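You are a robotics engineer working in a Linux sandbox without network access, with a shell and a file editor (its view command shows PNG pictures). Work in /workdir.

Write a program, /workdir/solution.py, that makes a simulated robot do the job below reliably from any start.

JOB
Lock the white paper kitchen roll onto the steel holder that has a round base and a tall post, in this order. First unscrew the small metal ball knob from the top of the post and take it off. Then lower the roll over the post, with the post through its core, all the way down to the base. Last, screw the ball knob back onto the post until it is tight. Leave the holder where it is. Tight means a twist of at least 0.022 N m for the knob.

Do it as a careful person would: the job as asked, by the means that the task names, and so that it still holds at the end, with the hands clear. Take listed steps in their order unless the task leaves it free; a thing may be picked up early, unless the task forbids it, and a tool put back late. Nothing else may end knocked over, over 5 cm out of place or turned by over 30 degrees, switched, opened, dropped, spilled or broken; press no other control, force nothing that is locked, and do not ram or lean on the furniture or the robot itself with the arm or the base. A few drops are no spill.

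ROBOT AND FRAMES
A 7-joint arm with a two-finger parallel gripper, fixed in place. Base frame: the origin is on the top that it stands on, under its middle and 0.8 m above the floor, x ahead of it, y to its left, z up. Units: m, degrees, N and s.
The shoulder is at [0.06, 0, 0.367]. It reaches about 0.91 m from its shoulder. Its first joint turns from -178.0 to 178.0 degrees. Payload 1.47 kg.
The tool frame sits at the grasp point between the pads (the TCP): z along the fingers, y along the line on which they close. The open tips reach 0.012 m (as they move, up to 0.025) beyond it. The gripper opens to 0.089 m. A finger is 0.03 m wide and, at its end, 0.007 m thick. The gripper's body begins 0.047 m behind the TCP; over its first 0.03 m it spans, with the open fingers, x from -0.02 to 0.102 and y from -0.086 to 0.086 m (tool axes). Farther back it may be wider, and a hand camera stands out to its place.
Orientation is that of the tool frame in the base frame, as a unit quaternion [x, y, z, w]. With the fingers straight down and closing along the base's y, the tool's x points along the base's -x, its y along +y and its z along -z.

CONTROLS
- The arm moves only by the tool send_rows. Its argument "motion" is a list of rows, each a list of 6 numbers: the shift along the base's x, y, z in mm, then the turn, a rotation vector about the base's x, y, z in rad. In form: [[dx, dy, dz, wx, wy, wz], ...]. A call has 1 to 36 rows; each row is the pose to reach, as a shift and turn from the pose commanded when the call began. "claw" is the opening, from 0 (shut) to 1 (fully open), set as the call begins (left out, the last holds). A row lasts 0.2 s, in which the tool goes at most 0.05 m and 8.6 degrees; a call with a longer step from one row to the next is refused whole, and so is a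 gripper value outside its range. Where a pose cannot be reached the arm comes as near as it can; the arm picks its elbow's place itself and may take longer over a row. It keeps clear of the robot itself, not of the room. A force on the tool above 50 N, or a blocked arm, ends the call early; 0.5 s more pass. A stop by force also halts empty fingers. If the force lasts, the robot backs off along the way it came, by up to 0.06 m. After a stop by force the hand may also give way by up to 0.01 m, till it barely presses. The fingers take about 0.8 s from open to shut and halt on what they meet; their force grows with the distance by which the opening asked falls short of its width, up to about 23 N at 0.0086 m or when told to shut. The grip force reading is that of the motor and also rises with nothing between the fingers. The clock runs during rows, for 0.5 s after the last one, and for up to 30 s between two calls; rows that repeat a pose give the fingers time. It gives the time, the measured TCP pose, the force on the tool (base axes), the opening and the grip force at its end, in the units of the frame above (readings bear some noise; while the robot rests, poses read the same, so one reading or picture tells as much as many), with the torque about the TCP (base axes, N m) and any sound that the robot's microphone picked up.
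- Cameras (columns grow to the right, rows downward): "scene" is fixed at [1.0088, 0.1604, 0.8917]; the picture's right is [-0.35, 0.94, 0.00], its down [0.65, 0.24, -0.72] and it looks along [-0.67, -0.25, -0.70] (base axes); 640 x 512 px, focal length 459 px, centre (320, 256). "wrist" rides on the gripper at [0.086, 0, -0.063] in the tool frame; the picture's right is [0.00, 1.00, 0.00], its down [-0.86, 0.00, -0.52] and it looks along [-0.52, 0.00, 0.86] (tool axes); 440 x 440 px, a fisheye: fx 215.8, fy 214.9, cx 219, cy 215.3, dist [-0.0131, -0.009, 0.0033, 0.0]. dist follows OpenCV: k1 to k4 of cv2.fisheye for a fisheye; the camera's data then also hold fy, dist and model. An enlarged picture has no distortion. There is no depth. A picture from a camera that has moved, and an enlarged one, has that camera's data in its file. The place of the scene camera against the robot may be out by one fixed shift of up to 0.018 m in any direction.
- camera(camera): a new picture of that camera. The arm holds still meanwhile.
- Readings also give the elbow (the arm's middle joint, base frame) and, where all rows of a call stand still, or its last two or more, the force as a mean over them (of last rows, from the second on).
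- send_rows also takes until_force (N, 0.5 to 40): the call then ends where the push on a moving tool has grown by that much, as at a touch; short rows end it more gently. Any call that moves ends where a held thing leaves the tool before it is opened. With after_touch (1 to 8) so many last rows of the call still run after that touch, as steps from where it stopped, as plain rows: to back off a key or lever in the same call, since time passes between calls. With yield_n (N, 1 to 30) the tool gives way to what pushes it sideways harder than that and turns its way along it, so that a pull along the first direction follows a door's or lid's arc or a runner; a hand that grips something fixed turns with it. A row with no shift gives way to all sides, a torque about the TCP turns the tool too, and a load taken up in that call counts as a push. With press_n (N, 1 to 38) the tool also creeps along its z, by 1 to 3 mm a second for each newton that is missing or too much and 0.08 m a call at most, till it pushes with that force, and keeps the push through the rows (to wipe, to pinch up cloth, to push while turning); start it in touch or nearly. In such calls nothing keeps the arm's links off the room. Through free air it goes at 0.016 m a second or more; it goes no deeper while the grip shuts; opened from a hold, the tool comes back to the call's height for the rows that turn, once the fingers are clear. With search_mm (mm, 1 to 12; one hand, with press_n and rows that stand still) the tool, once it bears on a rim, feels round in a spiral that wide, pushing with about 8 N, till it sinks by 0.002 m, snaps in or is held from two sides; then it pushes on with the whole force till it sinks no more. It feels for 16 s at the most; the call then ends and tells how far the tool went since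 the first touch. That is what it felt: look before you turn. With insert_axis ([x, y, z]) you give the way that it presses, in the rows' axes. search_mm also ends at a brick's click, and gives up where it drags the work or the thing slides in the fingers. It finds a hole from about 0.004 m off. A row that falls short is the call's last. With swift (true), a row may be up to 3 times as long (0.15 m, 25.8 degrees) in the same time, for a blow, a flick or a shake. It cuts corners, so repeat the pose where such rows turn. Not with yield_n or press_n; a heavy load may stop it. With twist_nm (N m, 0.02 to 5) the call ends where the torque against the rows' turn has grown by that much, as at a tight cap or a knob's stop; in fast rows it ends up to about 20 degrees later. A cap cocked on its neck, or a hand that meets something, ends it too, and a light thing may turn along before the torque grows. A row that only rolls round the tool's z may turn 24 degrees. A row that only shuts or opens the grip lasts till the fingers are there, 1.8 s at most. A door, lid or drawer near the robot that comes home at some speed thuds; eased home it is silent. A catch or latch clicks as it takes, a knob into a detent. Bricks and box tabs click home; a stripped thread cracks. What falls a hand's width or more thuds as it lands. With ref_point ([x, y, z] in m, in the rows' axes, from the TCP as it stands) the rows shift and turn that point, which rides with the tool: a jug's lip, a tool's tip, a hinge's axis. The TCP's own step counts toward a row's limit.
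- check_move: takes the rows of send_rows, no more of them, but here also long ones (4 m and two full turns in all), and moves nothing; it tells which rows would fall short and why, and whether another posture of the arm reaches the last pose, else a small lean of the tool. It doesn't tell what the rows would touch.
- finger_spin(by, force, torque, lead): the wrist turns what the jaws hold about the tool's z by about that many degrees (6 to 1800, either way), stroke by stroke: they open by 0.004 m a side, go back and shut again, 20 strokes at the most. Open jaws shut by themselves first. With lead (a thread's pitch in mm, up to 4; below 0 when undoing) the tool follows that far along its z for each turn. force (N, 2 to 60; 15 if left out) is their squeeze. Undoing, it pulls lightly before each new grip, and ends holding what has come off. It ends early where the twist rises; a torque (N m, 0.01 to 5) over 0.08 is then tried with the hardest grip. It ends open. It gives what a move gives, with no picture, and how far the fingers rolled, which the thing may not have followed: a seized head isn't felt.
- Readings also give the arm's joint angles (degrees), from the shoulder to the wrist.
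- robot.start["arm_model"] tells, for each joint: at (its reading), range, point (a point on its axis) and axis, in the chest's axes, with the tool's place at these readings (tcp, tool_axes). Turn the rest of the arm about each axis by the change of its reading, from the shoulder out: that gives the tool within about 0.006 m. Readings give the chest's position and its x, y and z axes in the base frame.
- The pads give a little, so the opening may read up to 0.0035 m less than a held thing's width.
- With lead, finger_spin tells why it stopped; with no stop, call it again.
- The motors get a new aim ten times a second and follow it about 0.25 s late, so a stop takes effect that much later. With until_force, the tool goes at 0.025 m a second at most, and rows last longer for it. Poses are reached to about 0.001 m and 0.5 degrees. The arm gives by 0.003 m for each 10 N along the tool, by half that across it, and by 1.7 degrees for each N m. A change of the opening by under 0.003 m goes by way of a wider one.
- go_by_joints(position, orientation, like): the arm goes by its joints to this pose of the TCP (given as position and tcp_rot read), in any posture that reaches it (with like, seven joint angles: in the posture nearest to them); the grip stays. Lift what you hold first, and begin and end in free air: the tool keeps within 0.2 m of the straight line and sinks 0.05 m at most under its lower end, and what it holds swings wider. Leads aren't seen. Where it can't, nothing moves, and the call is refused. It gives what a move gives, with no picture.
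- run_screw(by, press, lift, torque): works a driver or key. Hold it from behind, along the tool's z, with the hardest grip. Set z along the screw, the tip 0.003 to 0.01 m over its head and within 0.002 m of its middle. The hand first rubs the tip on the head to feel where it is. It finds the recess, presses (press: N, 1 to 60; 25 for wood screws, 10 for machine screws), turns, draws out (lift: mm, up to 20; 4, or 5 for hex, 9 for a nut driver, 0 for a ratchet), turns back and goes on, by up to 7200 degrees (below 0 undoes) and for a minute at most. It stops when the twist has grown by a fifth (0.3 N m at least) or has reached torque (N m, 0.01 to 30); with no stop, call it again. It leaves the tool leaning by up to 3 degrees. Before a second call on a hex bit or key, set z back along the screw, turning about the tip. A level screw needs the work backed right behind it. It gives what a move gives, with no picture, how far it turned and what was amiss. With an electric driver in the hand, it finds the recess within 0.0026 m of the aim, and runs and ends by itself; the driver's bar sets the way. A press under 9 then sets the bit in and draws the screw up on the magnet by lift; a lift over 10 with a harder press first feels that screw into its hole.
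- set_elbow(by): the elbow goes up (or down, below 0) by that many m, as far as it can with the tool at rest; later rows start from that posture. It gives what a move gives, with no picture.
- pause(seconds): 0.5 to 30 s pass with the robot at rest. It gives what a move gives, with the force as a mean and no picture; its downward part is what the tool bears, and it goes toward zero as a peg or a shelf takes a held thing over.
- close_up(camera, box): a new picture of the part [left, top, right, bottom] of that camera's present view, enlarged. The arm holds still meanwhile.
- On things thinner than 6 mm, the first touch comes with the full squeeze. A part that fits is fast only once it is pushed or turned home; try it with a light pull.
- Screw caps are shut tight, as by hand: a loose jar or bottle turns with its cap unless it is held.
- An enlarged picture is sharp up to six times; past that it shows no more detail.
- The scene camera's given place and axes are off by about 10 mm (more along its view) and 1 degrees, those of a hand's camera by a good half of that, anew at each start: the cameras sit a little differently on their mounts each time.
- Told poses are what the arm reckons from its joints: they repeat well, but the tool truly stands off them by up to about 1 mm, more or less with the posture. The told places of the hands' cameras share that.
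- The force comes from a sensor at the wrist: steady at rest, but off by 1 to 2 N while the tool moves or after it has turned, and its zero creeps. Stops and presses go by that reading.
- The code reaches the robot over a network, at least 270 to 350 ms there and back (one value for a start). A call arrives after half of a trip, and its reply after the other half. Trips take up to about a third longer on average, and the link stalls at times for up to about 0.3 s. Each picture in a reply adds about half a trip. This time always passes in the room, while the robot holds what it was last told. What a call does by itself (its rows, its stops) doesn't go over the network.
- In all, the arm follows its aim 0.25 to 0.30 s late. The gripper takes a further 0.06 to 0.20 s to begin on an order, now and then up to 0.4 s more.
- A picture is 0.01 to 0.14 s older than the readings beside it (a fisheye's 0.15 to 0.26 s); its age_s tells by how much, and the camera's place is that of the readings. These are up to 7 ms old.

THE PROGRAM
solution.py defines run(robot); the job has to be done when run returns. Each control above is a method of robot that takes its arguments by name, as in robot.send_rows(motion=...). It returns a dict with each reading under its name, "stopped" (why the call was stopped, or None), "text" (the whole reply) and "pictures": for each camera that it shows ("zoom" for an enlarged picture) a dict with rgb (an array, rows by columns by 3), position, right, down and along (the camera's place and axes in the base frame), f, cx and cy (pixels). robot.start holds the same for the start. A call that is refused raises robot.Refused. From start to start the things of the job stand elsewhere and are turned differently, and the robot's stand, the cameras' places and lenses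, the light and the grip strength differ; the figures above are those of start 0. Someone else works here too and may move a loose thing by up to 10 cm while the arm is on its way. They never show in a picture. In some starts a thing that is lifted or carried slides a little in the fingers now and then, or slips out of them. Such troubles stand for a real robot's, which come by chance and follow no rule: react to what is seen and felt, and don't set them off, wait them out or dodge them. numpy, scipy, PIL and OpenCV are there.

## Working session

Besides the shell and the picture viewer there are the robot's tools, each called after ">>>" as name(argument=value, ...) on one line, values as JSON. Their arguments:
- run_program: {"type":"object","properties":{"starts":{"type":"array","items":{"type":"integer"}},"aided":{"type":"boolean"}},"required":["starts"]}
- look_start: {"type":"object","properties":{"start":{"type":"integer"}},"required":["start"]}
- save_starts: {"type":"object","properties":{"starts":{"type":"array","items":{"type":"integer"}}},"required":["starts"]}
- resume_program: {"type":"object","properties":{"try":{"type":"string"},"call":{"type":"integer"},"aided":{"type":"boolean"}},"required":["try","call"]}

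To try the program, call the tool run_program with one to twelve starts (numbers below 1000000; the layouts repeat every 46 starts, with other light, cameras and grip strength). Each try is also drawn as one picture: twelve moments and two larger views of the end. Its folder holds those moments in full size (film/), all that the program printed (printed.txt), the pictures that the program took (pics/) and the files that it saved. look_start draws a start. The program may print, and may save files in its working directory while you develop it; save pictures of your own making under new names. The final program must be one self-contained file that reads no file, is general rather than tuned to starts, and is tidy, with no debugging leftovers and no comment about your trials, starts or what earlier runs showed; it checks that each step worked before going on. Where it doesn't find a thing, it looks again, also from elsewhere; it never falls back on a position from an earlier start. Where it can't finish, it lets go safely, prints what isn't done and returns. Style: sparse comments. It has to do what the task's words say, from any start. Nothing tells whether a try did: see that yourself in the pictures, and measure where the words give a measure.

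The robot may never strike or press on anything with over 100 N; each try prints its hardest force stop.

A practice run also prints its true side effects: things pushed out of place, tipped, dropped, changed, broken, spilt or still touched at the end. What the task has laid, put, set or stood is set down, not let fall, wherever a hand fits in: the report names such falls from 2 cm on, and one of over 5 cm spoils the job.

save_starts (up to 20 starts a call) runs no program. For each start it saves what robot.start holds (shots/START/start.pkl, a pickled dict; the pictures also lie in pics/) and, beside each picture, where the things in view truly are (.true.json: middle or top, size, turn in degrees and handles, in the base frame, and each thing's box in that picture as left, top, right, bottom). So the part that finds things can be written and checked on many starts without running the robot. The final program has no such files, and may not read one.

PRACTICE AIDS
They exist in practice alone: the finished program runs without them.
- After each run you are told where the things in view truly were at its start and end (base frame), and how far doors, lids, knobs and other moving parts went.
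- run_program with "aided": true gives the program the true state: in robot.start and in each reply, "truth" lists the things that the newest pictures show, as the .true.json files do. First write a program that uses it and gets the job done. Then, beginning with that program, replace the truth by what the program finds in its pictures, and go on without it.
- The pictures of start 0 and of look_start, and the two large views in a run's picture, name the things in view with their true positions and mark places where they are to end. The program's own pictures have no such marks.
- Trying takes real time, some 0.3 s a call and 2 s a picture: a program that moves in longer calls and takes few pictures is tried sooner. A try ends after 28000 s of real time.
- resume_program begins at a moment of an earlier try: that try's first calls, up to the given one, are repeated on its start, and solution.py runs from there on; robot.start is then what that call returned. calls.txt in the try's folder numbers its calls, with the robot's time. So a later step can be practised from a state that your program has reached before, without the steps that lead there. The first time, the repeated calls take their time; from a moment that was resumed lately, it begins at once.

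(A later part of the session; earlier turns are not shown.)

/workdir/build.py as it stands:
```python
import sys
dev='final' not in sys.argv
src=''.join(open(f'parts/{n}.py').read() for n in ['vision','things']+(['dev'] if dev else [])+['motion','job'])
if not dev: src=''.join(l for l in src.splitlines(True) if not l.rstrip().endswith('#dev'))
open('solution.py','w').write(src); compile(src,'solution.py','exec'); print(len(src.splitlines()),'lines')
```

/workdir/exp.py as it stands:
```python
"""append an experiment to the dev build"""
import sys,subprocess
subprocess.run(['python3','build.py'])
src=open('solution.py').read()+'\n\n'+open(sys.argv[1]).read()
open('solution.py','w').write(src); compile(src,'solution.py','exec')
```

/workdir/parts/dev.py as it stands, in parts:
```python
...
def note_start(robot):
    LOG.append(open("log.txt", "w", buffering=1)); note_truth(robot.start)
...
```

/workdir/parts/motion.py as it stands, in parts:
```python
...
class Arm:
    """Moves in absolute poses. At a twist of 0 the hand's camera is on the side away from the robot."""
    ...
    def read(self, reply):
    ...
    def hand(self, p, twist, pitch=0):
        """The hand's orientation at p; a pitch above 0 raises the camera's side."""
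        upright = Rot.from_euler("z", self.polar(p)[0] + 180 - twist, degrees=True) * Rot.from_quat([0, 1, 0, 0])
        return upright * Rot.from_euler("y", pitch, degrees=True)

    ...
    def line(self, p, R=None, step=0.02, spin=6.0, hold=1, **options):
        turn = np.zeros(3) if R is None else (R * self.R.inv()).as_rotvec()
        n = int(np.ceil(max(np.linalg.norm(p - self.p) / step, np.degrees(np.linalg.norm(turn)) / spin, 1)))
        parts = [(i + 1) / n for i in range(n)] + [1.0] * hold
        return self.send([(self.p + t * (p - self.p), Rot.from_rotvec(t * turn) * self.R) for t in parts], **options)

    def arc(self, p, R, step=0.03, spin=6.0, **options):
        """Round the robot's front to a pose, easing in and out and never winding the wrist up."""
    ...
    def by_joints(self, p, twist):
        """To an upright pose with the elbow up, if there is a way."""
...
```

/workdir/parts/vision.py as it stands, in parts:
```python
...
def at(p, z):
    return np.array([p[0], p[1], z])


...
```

>>> run_program(starts=[0,2,4,21,15,16], aided=true)

```text
start 0: the program ran to its end; ended at 1046 s after 337 calls; force stops 0; side effects: none; picture: runs/032_start0/film.png
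truly, at the start (base frame, m): kitchen roll stand middle [0.302, -0.07, 0.138], turned -73.0 degrees; kitchen roll middle [0.739, -0.04, 0.113], turned 85.0 degrees; knob middle [0.302, -0.07, 0.275], turned -73.0 degrees
truly, at the end (base frame, m): kitchen roll stand middle [0.301, -0.071, 0.138], turned -83.0 degrees; kitchen roll middle [0.305, -0.063, 0.125], turned -26.0 degrees; knob middle [0.301, -0.071, 0.275], turned -85.0 degrees
Looking for the knob: the knob slipped out of the fingers.
Done: the roll is on the holder and the knob is tight.

start 2: the program ran to its end; ended at 619 s after 151 calls; force stops 0; side effects: none; picture: runs/032_start2/film.png
truly, at the start (base frame, m): kitchen roll stand middle [0.294, -0.013, 0.138], turned -112.0 degrees; kitchen roll middle [0.641, -0.096, 0.113], turned -179.0 degrees; knob middle [0.294, -0.013, 0.275], turned -112.0 degrees
truly, at the end (base frame, m): kitchen roll stand middle [0.294, -0.013, 0.138], turned -116.0 degrees; kitchen roll middle [0.294, -0.006, 0.125], turned 94.0 degrees; knob middle [0.294, -0.013, 0.275], turned 145.0 degrees; bun bottom middle [0.268, 0.218, 0.028]; tomato slice middle [0.394, 0.21, 0.022]
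Looking for the knob: the knob slipped out of the fingers.
Done: the roll is on the holder and the knob is tight.

start 4: the program ran to its end; ended at 798 s after 174 calls; force stops 0; side effects: none; picture: runs/032_start4/film.png
truly, at the start (base frame, m): kitchen roll stand middle [0.231, -0.045, 0.138], turned -121.0 degrees; kitchen roll middle [0.426, 0.015, 0.113], turned -141.0 degrees; knob middle [0.231, -0.045, 0.275], turned -121.0 degrees
truly, at the end (base frame, m): kitchen roll stand middle [0.231, -0.045, 0.138], turned -121.0 degrees; kitchen roll middle [0.233, -0.038, 0.125], turned 109.0 degrees; knob middle [0.231, -0.045, 0.275], turned 158.0 degrees
Looking for the knob: the knob slipped out of the fingers.
Done: the roll is on the holder and the knob is tight.

start 21: the program ran to its end; ended at 278 s after 38 calls; force stops 0; side effects: none; picture: runs/032_start21/film.png
truly, at the start (base frame, m): kitchen roll stand middle [0.063, -0.257, 0.138], turned 70.0 degrees; kitchen roll middle [0.09, 0.313, 0.113], turned 68.0 degrees; knob middle [0.063, -0.257, 0.275], turned 70.0 degrees
truly, at the end (base frame, m): kitchen roll stand middle [0.063, -0.257, 0.138], turned 70.0 degrees; kitchen roll middle [0.09, 0.313, 0.113], turned 68.0 degrees; knob middle [0.063, -0.257, 0.282], turned -158.0 degrees; bun bottom middle [-0.218, -0.182, 0.028]; tomato slice middle [-0.21, -0.056, 0.022]
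Not done: taking the knob off; lowering the roll over the post; screwing the knob back on tight (the arm was stopped in row 1: the arm was blocked (arm near the robot's body); the commanded pose is now the measured one).
The hand could not be taken clear (the arm was stopped in row 1: the arm was blocked (arm near the robot's body); the commanded pose is now the measured one).

start 15: the program ran to its end; ended at 637 s after 146 calls; force stops 0; side effects: roll stand roll is still touched; picture: runs/032_start15/film.png
truly, at the start (base frame, m): kitchen roll stand middle [0.227, -0.012, 0.138], turned -123.0 degrees; kitchen roll middle [0.729, 0.01, 0.113], turned 81.0 degrees; knob middle [0.227, -0.012, 0.275], turned -123.0 degrees
truly, at the end (base frame, m): kitchen roll stand middle [0.179, -0.01, 0.138], turned -123.0 degrees; kitchen roll middle [0.174, -0.033, 0.397], turned 159.0 degrees
Looking for the knob: the knob slipped out of the fingers.
Looking for the roll: the roll slipped out of the fingers.
Not done: lowering the roll over the post; screwing the knob back on tight (the arm did not get where it was sent).
The hand could not be taken clear (the arm did not get where it was sent).

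start 16: the program ran to its end; ended at 743 s after 177 calls; force stops 0; side effects: none; picture: runs/032_start16/film.png
truly, at the start (base frame, m): kitchen roll stand middle [0.096, -0.301, 0.138], turned 11.0 degrees; kitchen roll middle [0.003, 0.372, 0.113], turned -89.0 degrees
truly, at the end (base frame, m): kitchen roll stand middle [0.096, -0.301, 0.138], turned 8.0 degrees; kitchen roll middle [0.095, -0.294, 0.125], turned 86.0 degrees; knob middle [0.096, -0.301, 0.275], turned 110.0 degrees
truly, parts that move: dial turns from 0 (shut) to 355 (open) degrees: 0 at the start, 0 to 0 on the way, 0 at the end; tomato ketchup bottle flip lid turns from 0 (shut) to 150 (open) degrees: -0 at the start, -0 to -0 on the way, -0 at the end
Done: the roll is on the holder and the knob is tight.
```

```bash
cd /workdir; grep -v "^pick_out\|^measure\|^steely" runs/032_start21/log.txt | cut -c1-220 | head -60; echo; echo =====15;  sed -n '/STEP lowering/,$p' runs/032_start15/log.txt | grep -v "^steely" | cut -c1-250 | head -70
```

```text
  . 0.0 [0.2098, -0.4166, 0.5374] J [-71, -3, 0, 85, 0, 98, 110] F [0.0, 0.0, 0.0] T 0.0 op 0.0888    
STEP finding the holder and the roll
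  . 1.9 [0.2098, -0.4166, 0.5374] J [-71, -3, 0, 85, 0, 98, 110] F [0.14, -0.07, 0.12] T 0.01 op 0.0888    
scene [(0.52, array([ 0.0578, -0.2501,  0.    ])), (0.24, array([-0.0422, -0.2981,  0.    ])), (0.22, array([ 0.0218, -0.4581,  0.    ]))]
  . 6.0 [0.0578, -0.2504, 0.4001] J [-90, -46, 0, 142, 0, 84, 0] F [0.4, 0.0, 0.0] T -0.01 op 0.0888    
  . 11.5 [0.0589, -0.2541, 0.3294] J [-91, -45, 0, 154, 0, 72, -90] F [-0.3, -0.2, -0.4] T -0.02 op 0.0888    
  . 15.3 [0.0588, -0.2546, 0.3297] J [-114, -48, 19, 153, 15, 74, -14] F [0.1, 0.1, -0.2] T -0.01 op 0.0888    
  . 19.1 [0.0595, -0.2546, 0.3302] J [-137, -57, 36, 152, 29, 81, 60] F [0.2, 0.1, 0.0] T 0.0 op 0.0888    
mount [-0.0035 -0.0011 -0.0021  0.0104 -0.0051  0.0003] post [ 0.0626 -0.2571  0.    ] worst 1.1125 err [-0.0004 -0.0001]
scene [(0.59, array([0.0778, 0.3299, 0.    ])), (0.29, array([0.0898, 0.4699, 0.    ])), (0.27, array([ 0.2898, -0.0341,  0.    ]))]
  . 23.8 [0.0589, -0.2545, 0.4001] J [-138, -55, 30, 140, 24, 91, 60] F [-0.2, 0.4, -0.1] T 0.0 op 0.0888    
  . 29.2 [0.0777, 0.33, 0.3997] J [85, -29, 1, 132, 1, 77, -90] F [-0.1, -0.3, 0.1] T 0.0 op 0.0888    
STEP taking the knob off
  . 34.8 [0.0616, -0.2573, 0.4002] J [-90, -45, 1, 142, 0, 83, -1] F [-0.5, 0.2, -0.3] T -0.01 op 0.0888    
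  . 36.9 [0.064, -0.2571, 0.3298] J [-89, -44, 0, 153, 0, 71, 0] F [-0.1, 0.1, -0.5] T -0.01 op 0.0888    
on post 0.263 [-0.0001  0.0003  0.    ] [-0.0005  0.0003]
  . 39.8 [0.0626, -0.2564, 0.3298] J [-90, -45, 0, 153, 0, 72, 0] F [0.22, -0.11, -0.13] T -0.01 op 0.05    
  . 43.0 [0.0621, -0.2573, 0.2887] J [-90, -43, 1, 159, 0, 64, -1] F [-0.1, 0.5, 0.0] T 0.01 op 0.05    
  . 44.3 [0.0624, -0.2575, 0.29] J [-90, -43, 1, 159, 0, 64, -1] F [-0.4, 0.4, 0.1] T 0.0 op 0.05    
  . 45.5 [0.0628, -0.2566, 0.2898] J [-90, -43, 1, 159, 0, 64, 0] F [-0.2, 0.4, -0.1] T 0.0 op 0.05    
  . 48.0 [0.0631, -0.2567, 0.2898] J [-90, -43, 1, 159, 1, 64, 0] F [0.52, 0.32, -0.16] T -0.03 op 0.0311    
  . 123.7 [0.0633, -0.2571, 0.2922] J [-135, -57, 40, 157, 33, 74, 139] F [0.29, 0.11, 0.21] T 0.03 op 0.0474  -671.0  
  . 192.1 [0.0628, -0.2564, 0.2948] J [-101, -45, 11, 159, 9, 65, -8] F [-0.21, 0.02, -0.36] T -0.01 op 0.0485  -710.0  
  . 259.9 [0.0629, -0.2565, 0.2975] J [-145, -64, 45, 155, 40, 82, 146] F [0.2, 0.27, -0.1] T 0.03 op 0.0488  -716.0  
  . 269.2 [0.0633, -0.2563, 0.303] J [-88, -45, -1, 158, -1, 66, -25] F [-0.5, -0.1, -0.6] T -0.01 op 0.0311 it has come off its thread and is still held -210.0  [('stand', [0.063, -0.257, 0.138], 0, 70.0), ('roll', [0.0
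turns 2307.0
  . 271.3 [0.0633, -0.2562, 0.3029] J [-88, -45, -1, 158, -1, 66, -25] F [-0.39, -0.1, -0.45] T -0.01 op 0.0311    
  . 273.4 [0.0632, -0.2565, 0.3116] J [-88, -45, -1, 157, -1, 68, -25] F [-0.3, 0.1, -0.3] T 0.01 op 0.0311 stopped in row 7: the arm was blocked (arm near the robot's    [('stand', [0.063, -0.257, 0.138], 0, 70.0), ('ro
  . 275.9 [0.0632, -0.2564, 0.3114] J [-88, -45, -1, 157, -1, 68, -25] F [-0.01, -0.19, 0.01] T 0.0 op 0.0503    
  . 276.8 [0.0632, -0.2564, 0.3114] J [-88, -45, -1, 157, -1, 68, -25] F [0.0, -0.1, -0.2] T 0.0 op 0.0503 stopped in row 1: the arm was blocked (arm near the robot's    [('stand', [0.063, -0.257, 0.138], 0, 70.0), ('rol
Traceback (most recent call last):
  File "solution.py", line 1485, in run
    step()
    ~~~~^^
  File "solution.py", line 1478, in <lambda>
    (lambda: job.with_knob(job.put_aside), "taking the knob off"),
             ~~~~~~~~~~~~~^^^^^^^^^^^^^^^
  File "solution.py", line 1077, in with_knob
    self.arm.rise()
    ~~~~~~~~~~~~~^^
  File "solution.py", line 607, in rise
    self.arc(p, self.hand(p, np.clip(self.twist, -170, 170)))
    ~~~~~~~~^^^^^^^^^^^^^^^^^^^^^^^^^^^^^^^^^^^^^^^^^^^^^^^^^
  File "solution.py", line 575, in arc
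    return self.send(poses, **options)
           ~~~~~~~~~^^^^^^^^^^^^^^^^^^
  File "solution.py", line 551, in send
    raise Trouble(f"the arm was {stopped}")
<run_path>.Trouble: the arm was stopped in row 1: the arm was blocked (arm near the robot's body); the commanded pose is now the measured one

  . 277.7 [0.0632, -0.2564, 0.3114] J [-88, -45, -1, 157, -1, 68, -25] F [0.2, 0.0, -0.1] T 0.0 op 0.0503 stopped in row 1: the arm was blocked (arm near the robot's    [('stand', [0.063, -0.257, 0.138], 0, 70.0), ('roll

=====15
STEP lowering the roll over the post
  . 404.9 [0.7062, 0.0065, 0.3998] J [-2, 41, 4, 46, -3, 93, -89] F [-0.3, -0.6, 0.2] T -0.01 op 0.0496    
pick_out ROLL [0.71, 0.23, 0.19, 0.19] 0.71 [ 0.7281  0.0068 -0.0054]
  . 408.2 [0.6933, 0.0068, 0.2786] J [0, 35, 2, 77, -1, 68, -89] F [-0.3, -0.7, 0.6] T 0.0 op 0.0655    
pick_out ROLL [0.72, 0.08, 0.07, 0.07] 0.73 [ 0.7274  0.0101 -0.0004]
roll err [-0.0011  0.0006] [0.7279 0.0106 0.    ]
  . 410.1 [0.6941, 0.0095, 0.2777] J [0, 35, 2, 76, -1, 69, -89] F [-0.4, -0.8, 0.6] T -0.01 op 0.0655    
  . 411.5 [0.6939, 0.0098, 0.2779] J [0, 35, 2, 77, -1, 68, -90] F [-0.4, -0.7, 0.7] T 0.0 op 0.0655    
  . 414.6 [0.6944, 0.0099, 0.2284] J [0, 38, 2, 80, -1, 63, -90] F [0.2, 0.3, -0.1] T 0.0 op 0.0655    
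  . 417.3 [0.694, 0.0104, 0.2289] J [0, 38, 2, 80, -1, 63, -89] F [0.33, -0.32, 1.14] T -0.02 op 0.0311    
  . 419.4 [0.6939, 0.0109, 0.2478] J [0, 37, 2, 78, -1, 65, -90] F [0.2, 0.4, -1.7] T 0.0 op 0.0307    
  . 421.9 [0.6925, 0.0103, 0.308] J [-1, 33, 2, 74, -1, 72, -90] F [0.4, 0.2, -1.6] T 0.0 op 0.0307    
  . 428.9 [0.2281, 0.0202, 0.523] J [-9, -54, 6, 124, 5, 110, 0] F [0.8, 0.9, 0.4] T 0.01 op 0.0    
LOST [0.2281 0.0202 0.    ]
  . 431.8 [0.2283, 0.0202, 0.5228] J [-9, -54, 6, 124, 5, 110, 0] F [0.56, 0.77, 0.27] T 0.01 op 0.0888    
  . 433.4 [0.2281, 0.0202, 0.3995] J [7, -64, 0, 150, 0, 95, 0] F [0.5, 0.7, -0.5] T 0.01 op 0.0888    
pick_out ROLL [0.39, 0.33, 0.32, 0.25] 0.42 [ 0.3911  0.0777 -0.007 ]
fallen roll 0.6528 [ 0.3996 -0.0182  0.0505] [0.9998 0.0163 0.0138] ([0.397, -0.017, 0.056], 93, 179.0)
  . 436.6 [0.4, -0.0186, 0.3991] J [-3, -27, 0, 131, 0, 76, 0] F [0.4, 0.7, -0.4] T 0.02 op 0.0888    
pick_out ROLL [0.3, 0.24, 0.22, 0.2] 0.29 [ 0.3506  0.0716 -0.0166]
fallen roll 0.5909 [ 0.3978 -0.0145  0.0519] [ 0.9973 -0.0038 -0.0738] ([0.397, -0.017, 0.056], 93, 179.0)
  . 440.3 [0.3997, -0.0183, 0.3994] J [-3, -27, 0, 131, 0, 76, 0] F [0.36, 0.64, -0.31] T 0.02 op 0.0599    
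approach 10 5.2 0.0388
    (np.float64(-1.5418397419672942), array([ 0., -0.,  0.])) [ 0.4053 -0.0145  0.0649]
  . 441.9 [0.5454, -0.0152, 0.3996] J [-2, 1, 0, 103, 0, 75, -1] F [0.7, 1.0, -0.1] T 0.01 op 0.0599    
check every row is in reach
  . 443.8 [0.5455, -0.0152, 0.3997] J [-2, 1, 0, 104, 0, 75, -2] F [0.3, 0.8, 0.0] T 0.02 op 0.0599    
  . 451.9 [0.5452, -0.0146, 0.22] J [-2, 11, 0, 122, 0, 47, -2] F [0.1, 0.0, -0.1] T 0.0 op 0.0599    
  . 456.4 [0.5453, -0.0151, 0.1355] J [-2, 21, 0, 125, 0, 34, -1] F [0.0, -0.2, 0.1] T 0.0 op 0.0599    
  . 460.6 [0.5454, -0.015, 0.0653] J [-2, 31, 0, 124, 0, 25, -1] F [0.4, 0.0, 0.0] T 0.0 op 0.0599    
  . 465.1 [0.4696, -0.0145, 0.0658] J [-2, 22, 0, 141, 0, 17, -2] F [0.2, 0.2, 0.2] T 0.0 op 0.0599 stopped in row 19: the force on the tool changed by as much    [('stand', [0.22, -0.012, 0.138], 0, -123.0), ('roll', [0.34, -0.017, 0.058], 94, 174.0
  . 467.1 [0.4898, -0.015, 0.0643] J [-2, 25, 0, 136, 0, 19, -2] F [-0.4, 0.2, 0.2] T 0.0 op 0.0599    
  . 469.0 [0.4895, -0.0147, 0.1348] J [-2, 13, 0, 138, 0, 29, -1] F [0.2, 0.3, 0.2] T 0.0 op 0.0599    
  . 472.9 [0.4896, -0.015, 0.3995] J [-2, -9, 0, 115, 0, 74, -2] F [-0.1, 0.0, 0.3] T 0.0 op 0.0599    
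  . 475.7 [0.3424, -0.0144, 0.3999] J [-2, -39, -1, 139, -1, 80, -89] F [-0.5, -0.1, 0.3] T -0.02 op 0.0599    
pick_out ROLL [0.38, 0.31, 0.3, 0.25] 0.3 [ 0.4028  0.0956 -0.0092]
fallen roll 0.4777 [ 0.3415 -0.0174  0.0508] [ 1.     -0.0037  0.0058] ([0.341, -0.017, 0.058], 94, 174.0)
  . 480.2 [0.3416, -0.0175, 0.3996] J [-4, -39, 0, 139, 0, 80, 0] F [0.1, 0.3, 0.1] T 0.0 op 0.0599    
pick_out ROLL [0.29, 0.29, 0.21, 0.21] 0.33 [0.3778 0.0557 0.0262]
fallen roll 0.7658 [ 0.3408 -0.0156  0.056 ] [ 0.9933 -0.0039 -0.1151] ([0.341, -0.017, 0.058], 94, 174.0)
  . 483.5 [0.3417, -0.0175, 0.3997] J [-4, -39, 0, 139, 0, 80, 0] F [0.09, 0.12, 0.23] T 0.0 op 0.0599    
approach 10 4.4 0.0618
    (np.float64(-1.9298537752608524), array([ 0., -0.,  0.])) [ 0.4283 -0.016   0.069 ]
  . 485.3 [0.4888, -0.0159, 0.3995] J [-3, -10, 0, 116, 0, 74, -2] F [-0.5, 0.1, 0.4] T 0.0 op 0.0599    
check every row is in reach
  . 487.0 [0.4875, -0.0166, 0.4006] J [-3, -10, 0, 115, 0, 75, -2] F [0.1, 0.0, 0.2] T 0.0 op 0.0599    
  . 495.1 [0.4881, -0.0159, 0.2226] J [-2, 1, 0, 134, 0, 45, -2] F [-0.4, 0.0, -0.5] T 0.0 op 0.0599    
  . 499.6 [0.4883, -0.0164, 0.1389] J [-2, 12, 0, 138, 0, 30, -2] F [0.3, 0.0, 0.5] T 0.0 op 0.0599    
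  . 503.6 [0.4883, -0.0164, 0.0696] J [-2, 24, 0, 137, 0, 19, -2] F [-0.1, -0.1, -0.3] T 0.0 op 0.0599    
  . 506.1 [0.4641, -0.0159, 0.0703] J [-2, 21, 0, 142, 0, 17, -2] F [0.3, 0.4, -0.3] T 0.0 op 0.0599 stopped in row 8: the force on the tool changed by as much a   [('stand', [0.213, -0.012, 0.138], 0, -123.0), ('roll', [0.334, -0.017, 0.058], 94, 17
  . 508.1 [0.484, -0.0164, 0.0691] J [-2, 23, 0, 138, 0, 19, -2] F [0.2, 0.4, 0.1] T 0.0 op 0.0599    
  . 510.1 [0.4837, -0.0166, 0.1391] J [-2, 11, 0, 139, 0, 30, -2] F [0.1, 0.6, -0.2] T 0.0 op 0.0599    
  . 514.0 [0.4844, -0.0161, 0.4004] J [-2, -10, 0, 116, 0, 75, -2] F [0.2, 0.3, -0.5] T 0.01 op 0.0599    
  . 516.9 [0.3363, -0.0159, 0.4001] J [-2, -40, -1, 140, -1, 81, -89] F [0.0, -0.3, 0.2] T -0.01 op 0.0599    
pick_out ROLL [0.36, 0.29, 0.25, 0.23] 0.34 [ 0.2895  0.0857 -0.0019]
fallen roll 0.6609 [ 0.3335 -0.0171  0.0524] [ 0.9999 -0.0079  0.0089] ([0.335, -0.017, 0.058], 94, 174.0)
  . 520.5 [0.3363, -0.0157, 0.3999] J [-2, -40, -1, 140, -1, 81, -89] F [0.0, -0.26, 0.17] T -0.01 op 0.0599    
approach 10 4.4 0.0538
    (np.float64(-2.0263818574003665), array([ 0., -0.,  0.])) [ 0.421  -0.0178  0.0654]
  . 523.4 [0.4812, -0.0184, 0.4001] J [-4, -11, 1, 117, 0, 74, -2] F [0.0, 0.1, -0.2] T 0.01 op 0.0599    
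check every row is in reach
  . 525.0 [0.4811, -0.0182, 0.3998] J [-4, -11, 1, 117, 0, 74, -2] F [0.3, 0.2, -0.3] T 0.0 op 0.0599    
  . 533.1 [0.4806, -0.0182, 0.22] J [-4, 0, 1, 136, 0, 44, -2] F [0.2, 0.1, 0.4] T 0.01 op 0.0599    
  . 537.7 [0.4809, -0.0186, 0.1359] J [-4, 12, 1, 139, 0, 29, -2] F [0.1, 0.1, -0.4] T 0.01 op 0.0599    
  . 541.9 [0.4813, -0.0181, 0.0655] J [-3, 24, 0, 138, -1, 18, 0] F [-0.2, 0.1, 0.0] T 0.0 op 0.0599    
  . 545.6 [0.4239, -0.0177, 0.0672] J [-3, 17, 0, 150, -1, 13, -1] F [3.9, 0.3, 2.4] T -0.01 op 0.0599    
  . 547.5 [0.4405, -0.0181, 0.0651] J [-3, 20, 0, 146, -1, 14, -1] F [-0.3, 0.1, 0.3] T 0.01 op 0.0599    
  . 549.5 [0.4406, -0.0181, 0.135] J [-4, 6, 1, 147, 0, 27, -3] F [0.1, 0.4, 0.4] T -0.01 op 0.0599    
  . 553.3 [0.4407, -0.0177, 0.4001] J [-4, -19, 1, 124, 0, 75, -3] F [-0.5, -0.1, -0.3] T 0.0 op 0.0599    
  . 555.0 [0.2921, -0.0168, 0.3999] J [-5, -50, 0, 144, 0, 86, 0] F [-0.3, 0.0, 0.4] T -0.01 op 0.0599    
```

View /workdir/runs/032_start15/film.png

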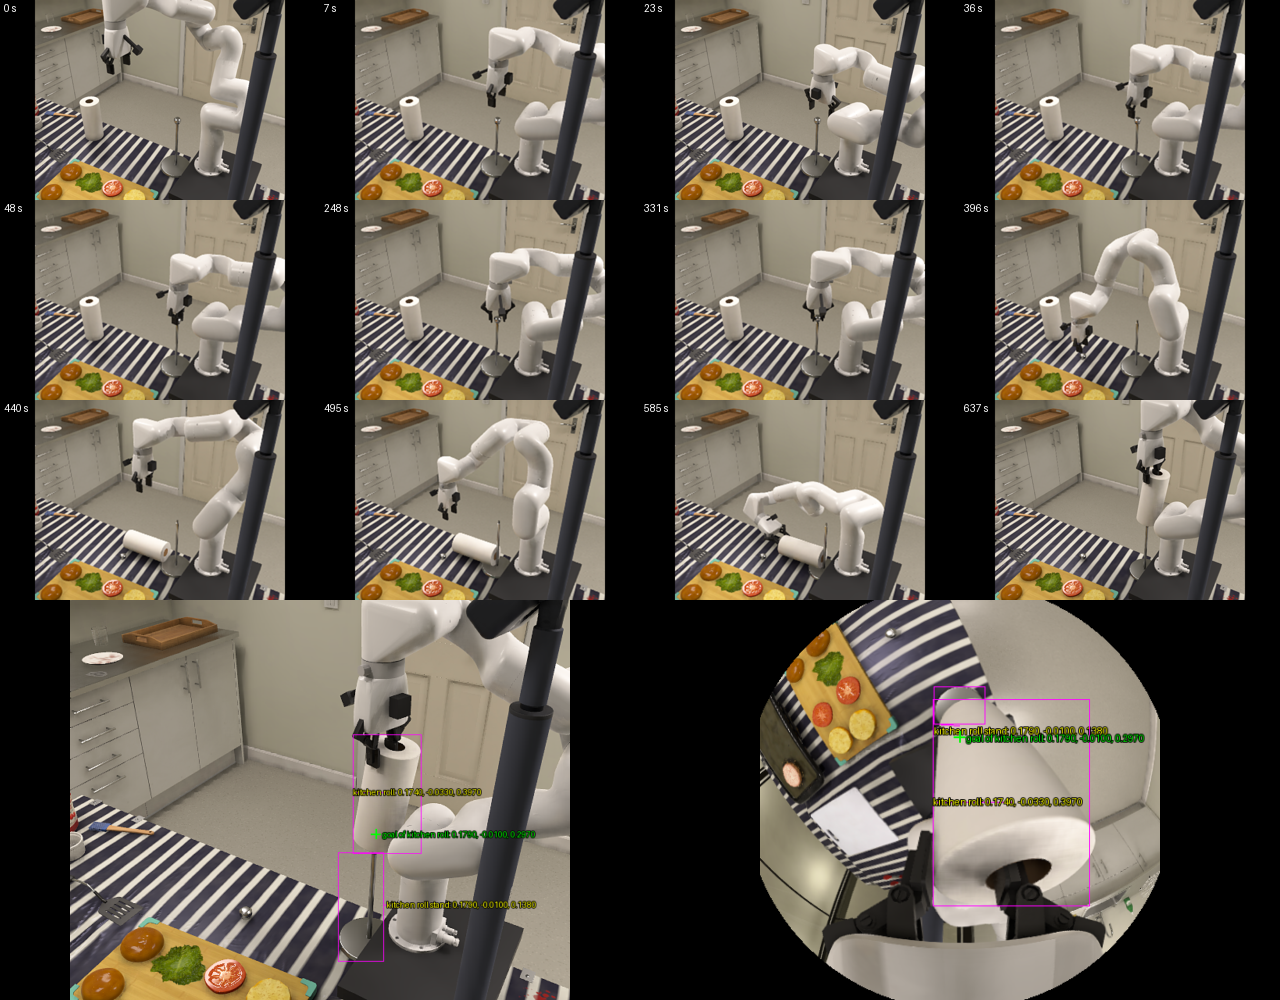

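```bash
cd /workdir && tail -12 runs/032_start21/calls.txt; cat > ex/blk.py <<'EOF'
def run(robot):
    note_start(robot)
    def show(tag,r): print(tag,r["position"],[round(j) for j in r["joint angles"]],r["elbow"],(r["stopped"] or "")[:70]); return r
    show("start",robot.start)
    def up(n=6): return show("up",robot.send_rows(motion=[[0,0,2*(i+1),0,0,0] for i in range(n)]))
    for k in range(6):
        if up()["stopped"]: break
    else:
        for k in range(8):
            if show("roll",robot.send_rows(motion=[[0,0,0,0,0,0.1*(i+1)] for i in range(2)]))["stopped"]: break
    print(robot.check_move(motion=[[0,0,20,0,0,0]])["text"][:300])
    up()
    r=show("elbow-",robot.set_elbow(by=-0.01)); print(r["text"][:300]); up()
    r=show("elbow-",robot.set_elbow(by=-0.03)); print(r["text"][:300]); up()
    r=show("elbow+",robot.set_elbow(by=0.03)); up()
EOF
python3 exp.py ex/blk.py
```

```text
27 44.3 s send_rows
28 45.5 s send_rows
29 48.0 s send_rows
30 123.7 s finger_spin
31 192.1 s finger_spin
32 259.9 s finger_spin
33 269.2 s finger_spin
34 271.3 s send_rows
35 273.4 s send_rows
36 275.9 s send_rows
37 276.8 s send_rows
38 277.7 s send_rows
1495 lines
```

>>> resume_program(try="032_start21", call=34, aided=true)

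```text
start 21: the program ran to its end; ended at 313 s after 22 calls; force stops 0; side effects: roll stand/cap is still touched; picture: runs/033_start21/film.png
truly, at the start (base frame, m): kitchen roll stand middle [0.063, -0.257, 0.138], turned 70.0 degrees; kitchen roll middle [0.09, 0.313, 0.113], turned 68.0 degrees; knob middle [0.063, -0.257, 0.275], turned 70.0 degrees
truly, at the end (base frame, m): kitchen roll stand middle [0.063, -0.257, 0.138], turned 70.0 degrees; kitchen roll middle [0.09, 0.313, 0.113], turned 68.0 degrees; knob middle [0.063, -0.257, 0.408], turned -61.0 degrees
7, -44, 6, 157, 5, 66, -26] [0.086, 0.1641, 0.614] 
up [0.063, -0.2563, 0.3142] [-97, -45, 6, 156, 5, 69, -25] [0.085, 0.1671, 0.612] 
up [0.0625, -0.2565, 0.3254] [-97, -45, 6, 154, 5, 71, -25] [0.0852, 0.1679, 0.6119] 
up [0.0626, -0.2565, 0.3372] [-97, -45, 5, 152, 5, 73, -25] [0.0839, 0.1692, 0.6109] 
up [0.0628, -0.2565, 0.3495] [-96, -45, 5, 150, 4, 75, -25] [0.0841, 0.1702, 0.61] 
up [0.0624, -0.2566, 0.362] [-96, -45, 5, 148, 4, 77, -25] [0.0831, 0.171, 0.6101] 
up [0.0624, -0.2569, 0.3737] [-97, -45, 5, 146, 4, 79, -25] [0.0871, 0.1699, 0.61] 
roll [0.0625, -0.2569, 0.3743] [-94, -45, 3, 146, 3, 79, -35] [0.0728, 0.1701, 0.6108] 
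roll [0.0627, -0.257, 0.374] [-90, -45, 0, 146, 1, 79, -44] [0.06, 0.1698, 0.6119] 
roll [0.0624, -0.2569, 0.3736] [-89, -45, -1, 146, 0, 79, -55] [0.0559, 0.169, 0.6119] 
roll [0.0627, -0.2569, 0.3733] [-91, -45, 1, 146, 1, 79, -67] [0.0631, 0.169, 0.612] 
roll [0.0629, -0.2569, 0.3738] [-90, -45, 0, 146, 0, 79, -78] [0.059, 0.1693, 0.6119] 
roll [0.0629, -0.2568, 0.3733] [-90, -45, 0, 146, 1, 79, -90] [0.0611, 0.1681, 0.612] 
roll [0.0627, -0.2568, 0.3738] [-89, -45, 0, 146, 0, 79, -100] [0.057, 0.1679, 0.613] 
roll [0.0628, -0.2568, 0.3733] [-90, -44, 1, 146, 1, 79, -113] [0.061, 0.1681, 0.6132] 
every row is in reach
up [0.063, -0.2568, 0.386] [-90, -44, 0, 144, 0, 81, -112] [0.06, 0.1679, 0.6128] 
elbow- [0.0629, -0.2568, 0.386] [-107, -46, 12, 144, 9, 82, -122] [0.122, 0.1629, 0.6081] 
t: 303.7
position: [0.0629, -0.2568, 0.386]
tcp_rot: [0.98, 0.197, 0.002, -0.004]
contact_force: [-0.2, -0.1, -0.5]
ft_torque: [0.0, -0.04, -0.02]
opening: 0.0318
gripper_force: 27.8
joint angles: [-107.1, -45.7, 12.5, 143.6, 9.0, 82.0, -122.4]
elbow: [0.122, 0.1629, 0.6081]
chest position: [-0.0002
up [0.063, -0.2569, 0.3977] [-108, -46, 13, 142, 9, 84, -123] [0.1242, 0.1618, 0.6091] 
elbow- [0.063, -0.2569, 0.3977] [-132, -52, 28, 141, 22, 89, -138] [0.2149, 0.1331, 0.5831] 
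t: 307.2
position: [0.063, -0.2569, 0.3977]
tcp_rot: [0.98, 0.197, 0.003, -0.005]
contact_force: [-0.1, -0.2, -0.6]
ft_torque: [0.02, -0.03, -0.01]
opening: 0.0318
gripper_force: 27.7
joint angles: [-132.4, -52.3, 27.8, 140.6, 21.6, 88.9, -137.9]
elbow: [0.2149, 0.1331, 0.5831]
chest position: [-0.0
up [0.0632, -0.2569, 0.4092] [-132, -52, 27, 139, 21, 90, -137] [0.2119, 0.133, 0.5851] 
elbow+ [0.0628, -0.257, 0.4094] [-108, -45, 12, 140, 9, 86, -123] [0.1239, 0.16, 0.6099] 
up [0.0627, -0.2568, 0.4221] [-108, -45, 12, 137, 8, 88, -122] [0.1221, 0.159, 0.6111]
```

```bash
cd /workdir && cat > ex/blk.py <<'EOF'
def run(robot):
    note_start(robot); arm=Arm(robot)
    def show(tag,r):
        arm.read(r); print(tag,r["position"],[round(j,1) for j in r["joint angles"][:4]],round(r["joint angles"][6]),r["elbow"],(r["stopped"] or "")[:70]); return r
    def up(n=5,s=2): return show("up",robot.send_rows(motion=[[0,0,s*(i+1),0,0,0] for i in range(n)]))
    rng=np.random.default_rng(1); got=0
    for k in range(14):
        p=np.array([0.063,-0.2565,0.345])+rng.normal(0,0.002,3)*[1,1,0]
        try:
            arm.by_joints(p+[-0.02,-0.04,0],0); arm.arc(p,arm.hand(p,[0,30,60][k%3]))
        except Trouble as e: print("trouble",e)
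        blocked=False
        for j in range(3):
            r=show("roll",robot.send_rows(motion=[[0,0,0,0,0,0.41*(i+1)] for i in range(2)]))
            if r["stopped"] or up()["stopped"]: blocked=True; break
        if blocked:
            got+=1; print("BLOCKED"); print(robot.check_move(motion=[[0,0,20,0,0,0]])["text"][:200]); up()
            r=show("elbow-",robot.set_elbow(by=-0.01)); 
            if up()["stopped"]:
                show("out",robot.send_rows(motion=[[0,-4*(i+1),0,0,0,0] for i in range(3)])); up()
                show("cw",robot.send_rows(motion=[[0,0,0,0,0,-0.1*(i+1)] for i in range(3)])); up()
            if got>2: break
EOF
python3 exp.py ex/blk.py
```

```text
1495 lines
```

>>> run_program(starts=[21], aided=true)

```text
start 21: the program ran to its end; ended at 215 s after 116 calls; force stops 0; side effects: none; picture: runs/034_start21/film.png
truly, at the start (base frame, m): kitchen roll stand middle [0.063, -0.257, 0.138], turned 70.0 degrees; kitchen roll middle [0.09, 0.313, 0.113], turned 68.0 degrees; knob middle [0.063, -0.257, 0.275], turned 70.0 degrees
truly, at the end (base frame, m): kitchen roll stand middle [0.063, -0.257, 0.138], turned 70.0 degrees; kitchen roll middle [0.09, 0.313, 0.113], turned 68.0 degrees; knob middle [0.063, -0.257, 0.275], turned 70.0 degrees
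-14 [-0.1379, 0.1192, 0.555] 
roll [0.0621, -0.2563, 0.3555] [-26.9, -66.8, -40.5, 146.4] -53 [-0.1819, 0.085, 0.5188] 
up [0.0621, -0.2558, 0.3653] [-26.7, -66.2, -39.4, 144.9] -52 [-0.18, 0.084, 0.5221] 
roll [0.0623, -0.2555, 0.365] [-14.6, -75.5, -42.5, 143.3] -91 [-0.2142, 0.0349, 0.4782] 
up [0.0624, -0.2562, 0.3748] [-14.2, -74.5, -41.5, 141.7] -91 [-0.2122, 0.0331, 0.4831] 
roll [0.0674, -0.2587, 0.3453] [-39.1, -57.1, -35.6, 148.6] 14 [-0.1321, 0.117, 0.562] 
up [0.0673, -0.2588, 0.3553] [-39.0, -57.0, -34.7, 147.1] 14 [-0.131, 0.1163, 0.563] 
roll [0.068, -0.2592, 0.3553] [-26.8, -64.6, -40.1, 146.1] -24 [-0.176, 0.0811, 0.529] 
up [0.068, -0.2588, 0.3654] [-26.7, -64.2, -39.0, 144.6] -24 [-0.175, 0.081, 0.531] 
roll [0.0673, -0.2586, 0.3651] [-15.0, -73.7, -42.5, 143.2] -62 [-0.2101, 0.0362, 0.4862] 
up [0.0677, -0.2585, 0.3754] [-14.7, -72.8, -41.4, 141.7] -62 [-0.2081, 0.0338, 0.4909] 
roll [0.0672, -0.2553, 0.3445] [-39.5, -58.5, -35.2, 149.5] 45 [-0.1349, 0.121, 0.557] 
up [0.0672, -0.2545, 0.3546] [-39.5, -58.3, -34.1, 148.0] 45 [-0.1331, 0.121, 0.5578] 
roll [0.067, -0.2556, 0.3546] [-26.8, -65.8, -40.2, 146.4] 6 [-0.1791, 0.083, 0.5241] 
up [0.0674, -0.2546, 0.3644] [-26.7, -65.2, -39.0, 145.0] 7 [-0.177, 0.0819, 0.5269] 
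roll [0.0676, -0.2556, 0.3644] [-14.8, -74.6, -42.3, 143.6] -32 [-0.2119, 0.0359, 0.4821] 
up [0.068, -0.2551, 0.3744] [-14.5, -73.7, -41.2, 142.1] -32 [-0.21, 0.0341, 0.487] 
roll [0.0621, -0.2591, 0.3444] [-39.6, -57.9, -36.3, 148.7] -15 [-0.1339, 0.12, 0.5589] 
up [0.0615, -0.2591, 0.3552] [-39.5, -57.6, -35.4, 147.1] -15 [-0.133, 0.119, 0.56] 
roll [0.0617, -0.2587, 0.3544] [-26.4, -65.8, -41.3, 145.6] -53 [-0.1798, 0.0809, 0.5228] 
up [0.0622, -0.2594, 0.3646] [-26.2, -65.0, -40.3, 144.0] -53 [-0.1782, 0.079, 0.5273] 
roll [0.0619, -0.2592, 0.3647] [-14.6, -74.5, -43.1, 142.7] -91 [-0.2121, 0.0342, 0.4819] 
up [0.0616, -0.2588, 0.3748] [-14.3, -73.6, -42.0, 141.1] -91 [-0.2101, 0.0331, 0.4869] 
roll [0.0631, -0.2583, 0.3444] [-40.1, -57.6, -35.7, 148.9] 15 [-0.132, 0.121, 0.5599] 
up [0.0631, -0.2586, 0.3551] [-39.2, -57.8, -35.1, 147.3] 15 [-0.133, 0.1189, 0.5597] 
roll [0.063, -0.2588, 0.3552] [-26.9, -65.5, -40.8, 145.8] -23 [-0.1788, 0.0822, 0.5249] 
up [0.0632, -0.2585, 0.3652] [-26.7, -64.9, -39.8, 144.3] -23 [-0.177, 0.081, 0.528] 
roll [0.0629, -0.2581, 0.3648] [-15.0, -74.5, -42.8, 143.0] -61 [-0.2119, 0.0361, 0.4829] 
up [0.0632, -0.2577, 0.3748] [-14.7, -73.6, -41.7, 141.5] -61 [-0.2098, 0.0351, 0.4872]
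```

```bash
cd /workdir && cat > ex/blk.py <<'EOF'
def run(robot):
    note_start(robot); arm=Arm(robot); seen=[]
    def show(tag,r,quiet=False):
        arm.read(r); seen.append(round(r["joint angles"][0],1))
        if not quiet or r["stopped"]: print(tag,r["position"],[round(j,1) for j in r["joint angles"][:4]],round(r["joint angles"][6]),r["elbow"],(r["stopped"] or "")[:70])
        return r
    def up(n=5,s=2,q=False): return show("up",robot.send_rows(motion=[[0,0,s*(i+1),0,0,0] for i in range(n)]),q)
    rng=np.random.default_rng(1); got=0
    for k in range(12):
        p=np.array([0.063,-0.2565,0.335])+rng.normal(0,0.002,3)*[1,1,0]
        arm.read(robot.go_by_joints(position=p.tolist(),orientation=arm.hand(p,60).as_quat().tolist(),like=[-110,-46,13,150,10,75,45]))
        blocked=False
        for j in range(4):
            try:
                if k%2: r=show("spin",robot.finger_spin(by=-70,force=15),True)
                else: r=show("roll",robot.send_rows(motion=[[0,0,0,0,0,0.41*(i+1)] for i in range(1+k%4)]),True)
            except robot.Refused as e: print("refused",str(e)[:80]); break
            if "blocked" in (r["stopped"] or "") or up(q=True)["stopped"]: blocked=True; break
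        if blocked:
            got+=1; print("BLOCKED"); print(robot.check_move(motion=[[0,0,20,0,0,0]])["text"][:200]); up()
            r=show("elbow-",robot.set_elbow(by=-0.01)); 
            if up()["stopped"]:
                show("out",robot.send_rows(motion=[[0,-4*(i+1),0,0,0,0] for i in range(3)])); up()
                show("cw",robot.send_rows(motion=[[0,0,0,0,0,-0.1*(i+1)] for i in range(3)])); up()
            if got>2: break
    print(seen)
EOF
python3 exp.py ex/blk.py; grep -l "blocked (" runs/*/log.txt runs/*/printed.txt
```

```text
1495 lines
runs/032_start21/log.txt
runs/032_start21/printed.txt
```

>>> run_program(starts=[21], aided=true)

```text
start 21: the program ran to its end; ended at 208 s after 108 calls; force stops 0; side effects: none; picture: runs/035_start21/film.png
truly, at the start (base frame, m): kitchen roll stand middle [0.063, -0.257, 0.138], turned 70.0 degrees; kitchen roll middle [0.09, 0.313, 0.113], turned 68.0 degrees; knob middle [0.063, -0.257, 0.275], turned 70.0 degrees
truly, at the end (base frame, m): kitchen roll stand middle [0.063, -0.257, 0.138], turned 70.0 degrees; kitchen roll middle [0.09, 0.313, 0.113], turned 68.0 degrees; knob middle [0.063, -0.257, 0.275], turned 70.0 degrees
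2, 0.1652, 0.603] the jaws are shut, and hold nothing
spin [0.0645, -0.2562, 0.3549] [-110.1, -47.3, 16.0, 149.1] 47 [0.1362, 0.1652, 0.603] the jaws are shut, and hold nothing
spin [0.0646, -0.2566, 0.3648] [-110.1, -47.2, 15.6, 147.5] 47 [0.1349, 0.165, 0.603] the jaws are shut, and hold nothing
spin [0.0626, -0.2536, 0.3348] [-106.3, -46.8, 13.5, 152.6] 49 [0.1221, 0.168, 0.6049] the jaws are shut, and hold nothing
spin [0.0626, -0.2539, 0.3447] [-106.3, -46.9, 13.1, 151.0] 49 [0.1219, 0.1691, 0.605] the jaws are shut, and hold nothing
spin [0.0626, -0.2535, 0.3548] [-106.2, -47.0, 12.7, 149.5] 50 [0.1211, 0.169, 0.604] the jaws are shut, and hold nothing
spin [0.0622, -0.254, 0.3649] [-106.2, -46.9, 12.4, 147.8] 50 [0.121, 0.169, 0.6052] the jaws are shut, and hold nothing
spin [0.062, -0.2562, 0.3353] [-110.6, -46.9, 16.7, 152.0] 47 [0.1369, 0.1629, 0.6039] the jaws are shut, and hold nothing
spin [0.0621, -0.2562, 0.3449] [-110.6, -47.0, 16.3, 150.5] 47 [0.1369, 0.1629, 0.6039] the jaws are shut, and hold nothing
spin [0.0623, -0.2563, 0.3548] [-110.6, -47.1, 15.9, 148.9] 47 [0.1369, 0.1639, 0.6039] the jaws are shut, and hold nothing
spin [0.0625, -0.2563, 0.3652] [-110.5, -47.0, 15.5, 147.3] 47 [0.1362, 0.1641, 0.6041] the jaws are shut, and hold nothing
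spin [0.0671, -0.2553, 0.3351] [-105.8, -46.6, 14.0, 152.4] 49 [0.1208, 0.1681, 0.6051] the jaws are shut, and hold nothing
spin [0.0675, -0.2551, 0.3448] [-105.8, -46.8, 13.7, 150.9] 49 [0.121, 0.169, 0.605] the jaws are shut, and hold nothing
spin [0.0673, -0.2552, 0.3549] [-105.8, -46.8, 13.3, 149.3] 50 [0.1202, 0.1687, 0.605] the jaws are shut, and hold nothing
spin [0.0672, -0.2555, 0.3646] [-105.8, -46.8, 12.9, 147.7] 50 [0.1202, 0.1687, 0.605] the jaws are shut, and hold nothing
[-99.0, -100.1, -93.1, -93.1, -89.7, -89.5, -89.1, -89.0, -110.6, -110.5, -110.5, -110.6, -110.6, -110.5, -110.5, -110.5, -89.2, -89.2, -89.7, -89.5, -90.0, -89.8, -89.2, -89.0, -106.5, -106.5, -106.5, -106.4, -106.4, -106.4, -106.4, -106.4, -100.3, -100.3, -93.4, -93.4, -89.9, -89.8, -89.5, -89.4, -110.1, -110.1, -110.1, -110.1, -110.1, -110.1, -110.1, -110.0, -89.1, -89.0, -89.9, -89.6, -90.5, -90.2, -89.5, -89.3, -106.3, -106.3, -106.3, -106.2, -106.2, -106.2, -106.2, -106.2, -101.0, -101.0, -94.1, -94.1, -90.7, -90.6, -90.5, -90.3, -110.6, -110.6, -110.6, -110.6, -110.6, -110.5, -110.5, -110.5, -88.8, -88.8, -89.6, -89.5, -90.4, -90.1, -88.8, -88.6, -105.8, -105.8, -105.8, -105.8, -105.8, -105.8, -105.8, -105.7]
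```

```bash
cd /workdir && cat > ex/blk.py <<'EOF'
def run(robot):
    note_start(robot); arm=Arm(robot); seen=[]
    def show(tag,r,quiet=False):
        arm.read(r); seen.append(round(r["joint angles"][0],1))
        if not quiet or r["stopped"]: print(tag,r["position"],[round(j,1) for j in r["joint angles"][:4]],round(r["joint angles"][6]),r["elbow"],(r["stopped"] or "")[:70])
        return r
    def up(n=5,s=2,q=False,**k): return show("up",robot.send_rows(motion=[[0,0,s*(i+1),0,0,0] for i in range(n)],**k),q)
    rng=np.random.default_rng(1); got=0
    for k in range(9):
        p=np.array([0.063,-0.2565,0.36])+rng.normal(0,0.001,3)*[1,1,0]
        arm.read(robot.go_by_joints(position=p.tolist(),orientation=arm.hand(p,60).as_quat().tolist(),like=[-110,-46,13,150,10,75,45]))
        arm.line(at(p,0.292)); blocked=False
        kw=[dict(until_force=10),dict(press_n=1),dict(twist_nm=1)][k%3]
        for j in range(3):
            r=show("roll",robot.send_rows(motion=[[0,0,0,0,0,0.14*(i+1)] for i in range(4)],**({} if k%3==1 else kw)),True)
            if "blocked" in (r["stopped"] or ""): blocked=True; break
        if blocked or up(20,q=True,until_force=10)["stopped"]:
            got+=1; print("BLOCKED"); print(robot.check_move(motion=[[0,0,20,0,0,0]])["text"][:200]); up()
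            r=show("elbow-",robot.set_elbow(by=-0.01)); 
            if up()["stopped"]:
                show("out",robot.send_rows(motion=[[0,-4*(i+1),0,0,0,0] for i in range(3)])); up()
                show("cw",robot.send_rows(motion=[[0,0,0,0,0,-0.1*(i+1)] for i in range(3)])); up()
            if got>2: break
    print(seen)
EOF
python3 exp.py ex/blk.py
```

```text
1495 lines
```

>>> run_program(starts=[21], aided=true)

```text
start 21: the program ran to its end; ended at 129 s after 54 calls; force stops 0; side effects: none; picture: runs/036_start21/film.png
truly, at the start (base frame, m): kitchen roll stand middle [0.063, -0.257, 0.138], turned 70.0 degrees; kitchen roll middle [0.09, 0.313, 0.113], turned 68.0 degrees; knob middle [0.063, -0.257, 0.275], turned 70.0 degrees
truly, at the end (base frame, m): kitchen roll stand middle [0.063, -0.257, 0.138], turned 70.0 degrees; kitchen roll middle [0.09, 0.313, 0.113], turned 68.0 degrees; knob middle [0.063, -0.257, 0.275], turned 70.0 degrees; bun bottom middle [-0.218, -0.182, 0.028]
[-97.3, -90.3, -90.1, -89.6, -104.3, -96.9, -88.3, -89.0, -102.7, -95.3, -90.0, -89.4, -103.6, -96.1, -88.7, -90.1, -104.4, -96.9, -88.5, -89.2, -102.7, -95.6, -89.9, -89.4, -104.1, -96.6, -88.1, -88.7, -102.9, -95.5, -89.9, -89.4, -103.1, -95.9, -88.7, -89.3]
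```

```bash
cd /workdir && cat > ex/blk.py <<'EOF'
def run(robot):
    note_start(robot)
    def show(tag,r): print(tag,r["position"],[round(j,1) for j in r["joint angles"]],r["elbow"],(r["stopped"] or "")[:70]); return r
    show("start",robot.start)
    def up(n=4): return show("up",robot.send_rows(motion=[[0,0,3*(i+1),0,0,0] for i in range(n)]))
    if up()["stopped"]:
        print(robot.check_move(motion=[[0,0,20,0,0,0]])["text"][:300])
        r=show("elbow-",robot.set_elbow(by=-0.01))
        if up()["stopped"]:
            show("cw",robot.send_rows(motion=[[0,0,0,0,0,-0.1*(i+1)] for i in range(3)])); up()
EOF
python3 exp.py ex/blk.py
```

```text
1495 lines
```

>>> resume_program(try="032_start21", call=37, aided=true)

```text
start 21: the program ran to its end; ended at 286 s after 1 calls; force stops 0; side effects: none; picture: runs/037_start21/film.png
truly, at the start (base frame, m): kitchen roll stand middle [0.063, -0.257, 0.138], turned 70.0 degrees; kitchen roll middle [0.09, 0.313, 0.113], turned 68.0 degrees; knob middle [0.063, -0.257, 0.275], turned 70.0 degrees
truly, at the end (base frame, m): kitchen roll stand middle [0.063, -0.257, 0.138], turned 70.0 degrees; kitchen roll middle [0.09, 0.313, 0.113], turned 68.0 degrees; knob middle [0.063, -0.257, 0.282], turned -159.0 degrees
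start [0.0627, -0.2566, 0.4028] [-97.3, -44.3, 4.8, 140.9, 4.3, 84.0, -25.3] [0.086, 0.1651, 0.6132] 
up [0.0622, -0.257, 0.4143] [-97.2, -43.8, 4.5, 138.7, 4.1, 85.7, -25.2] [0.0851, 0.163, 0.6151]
```

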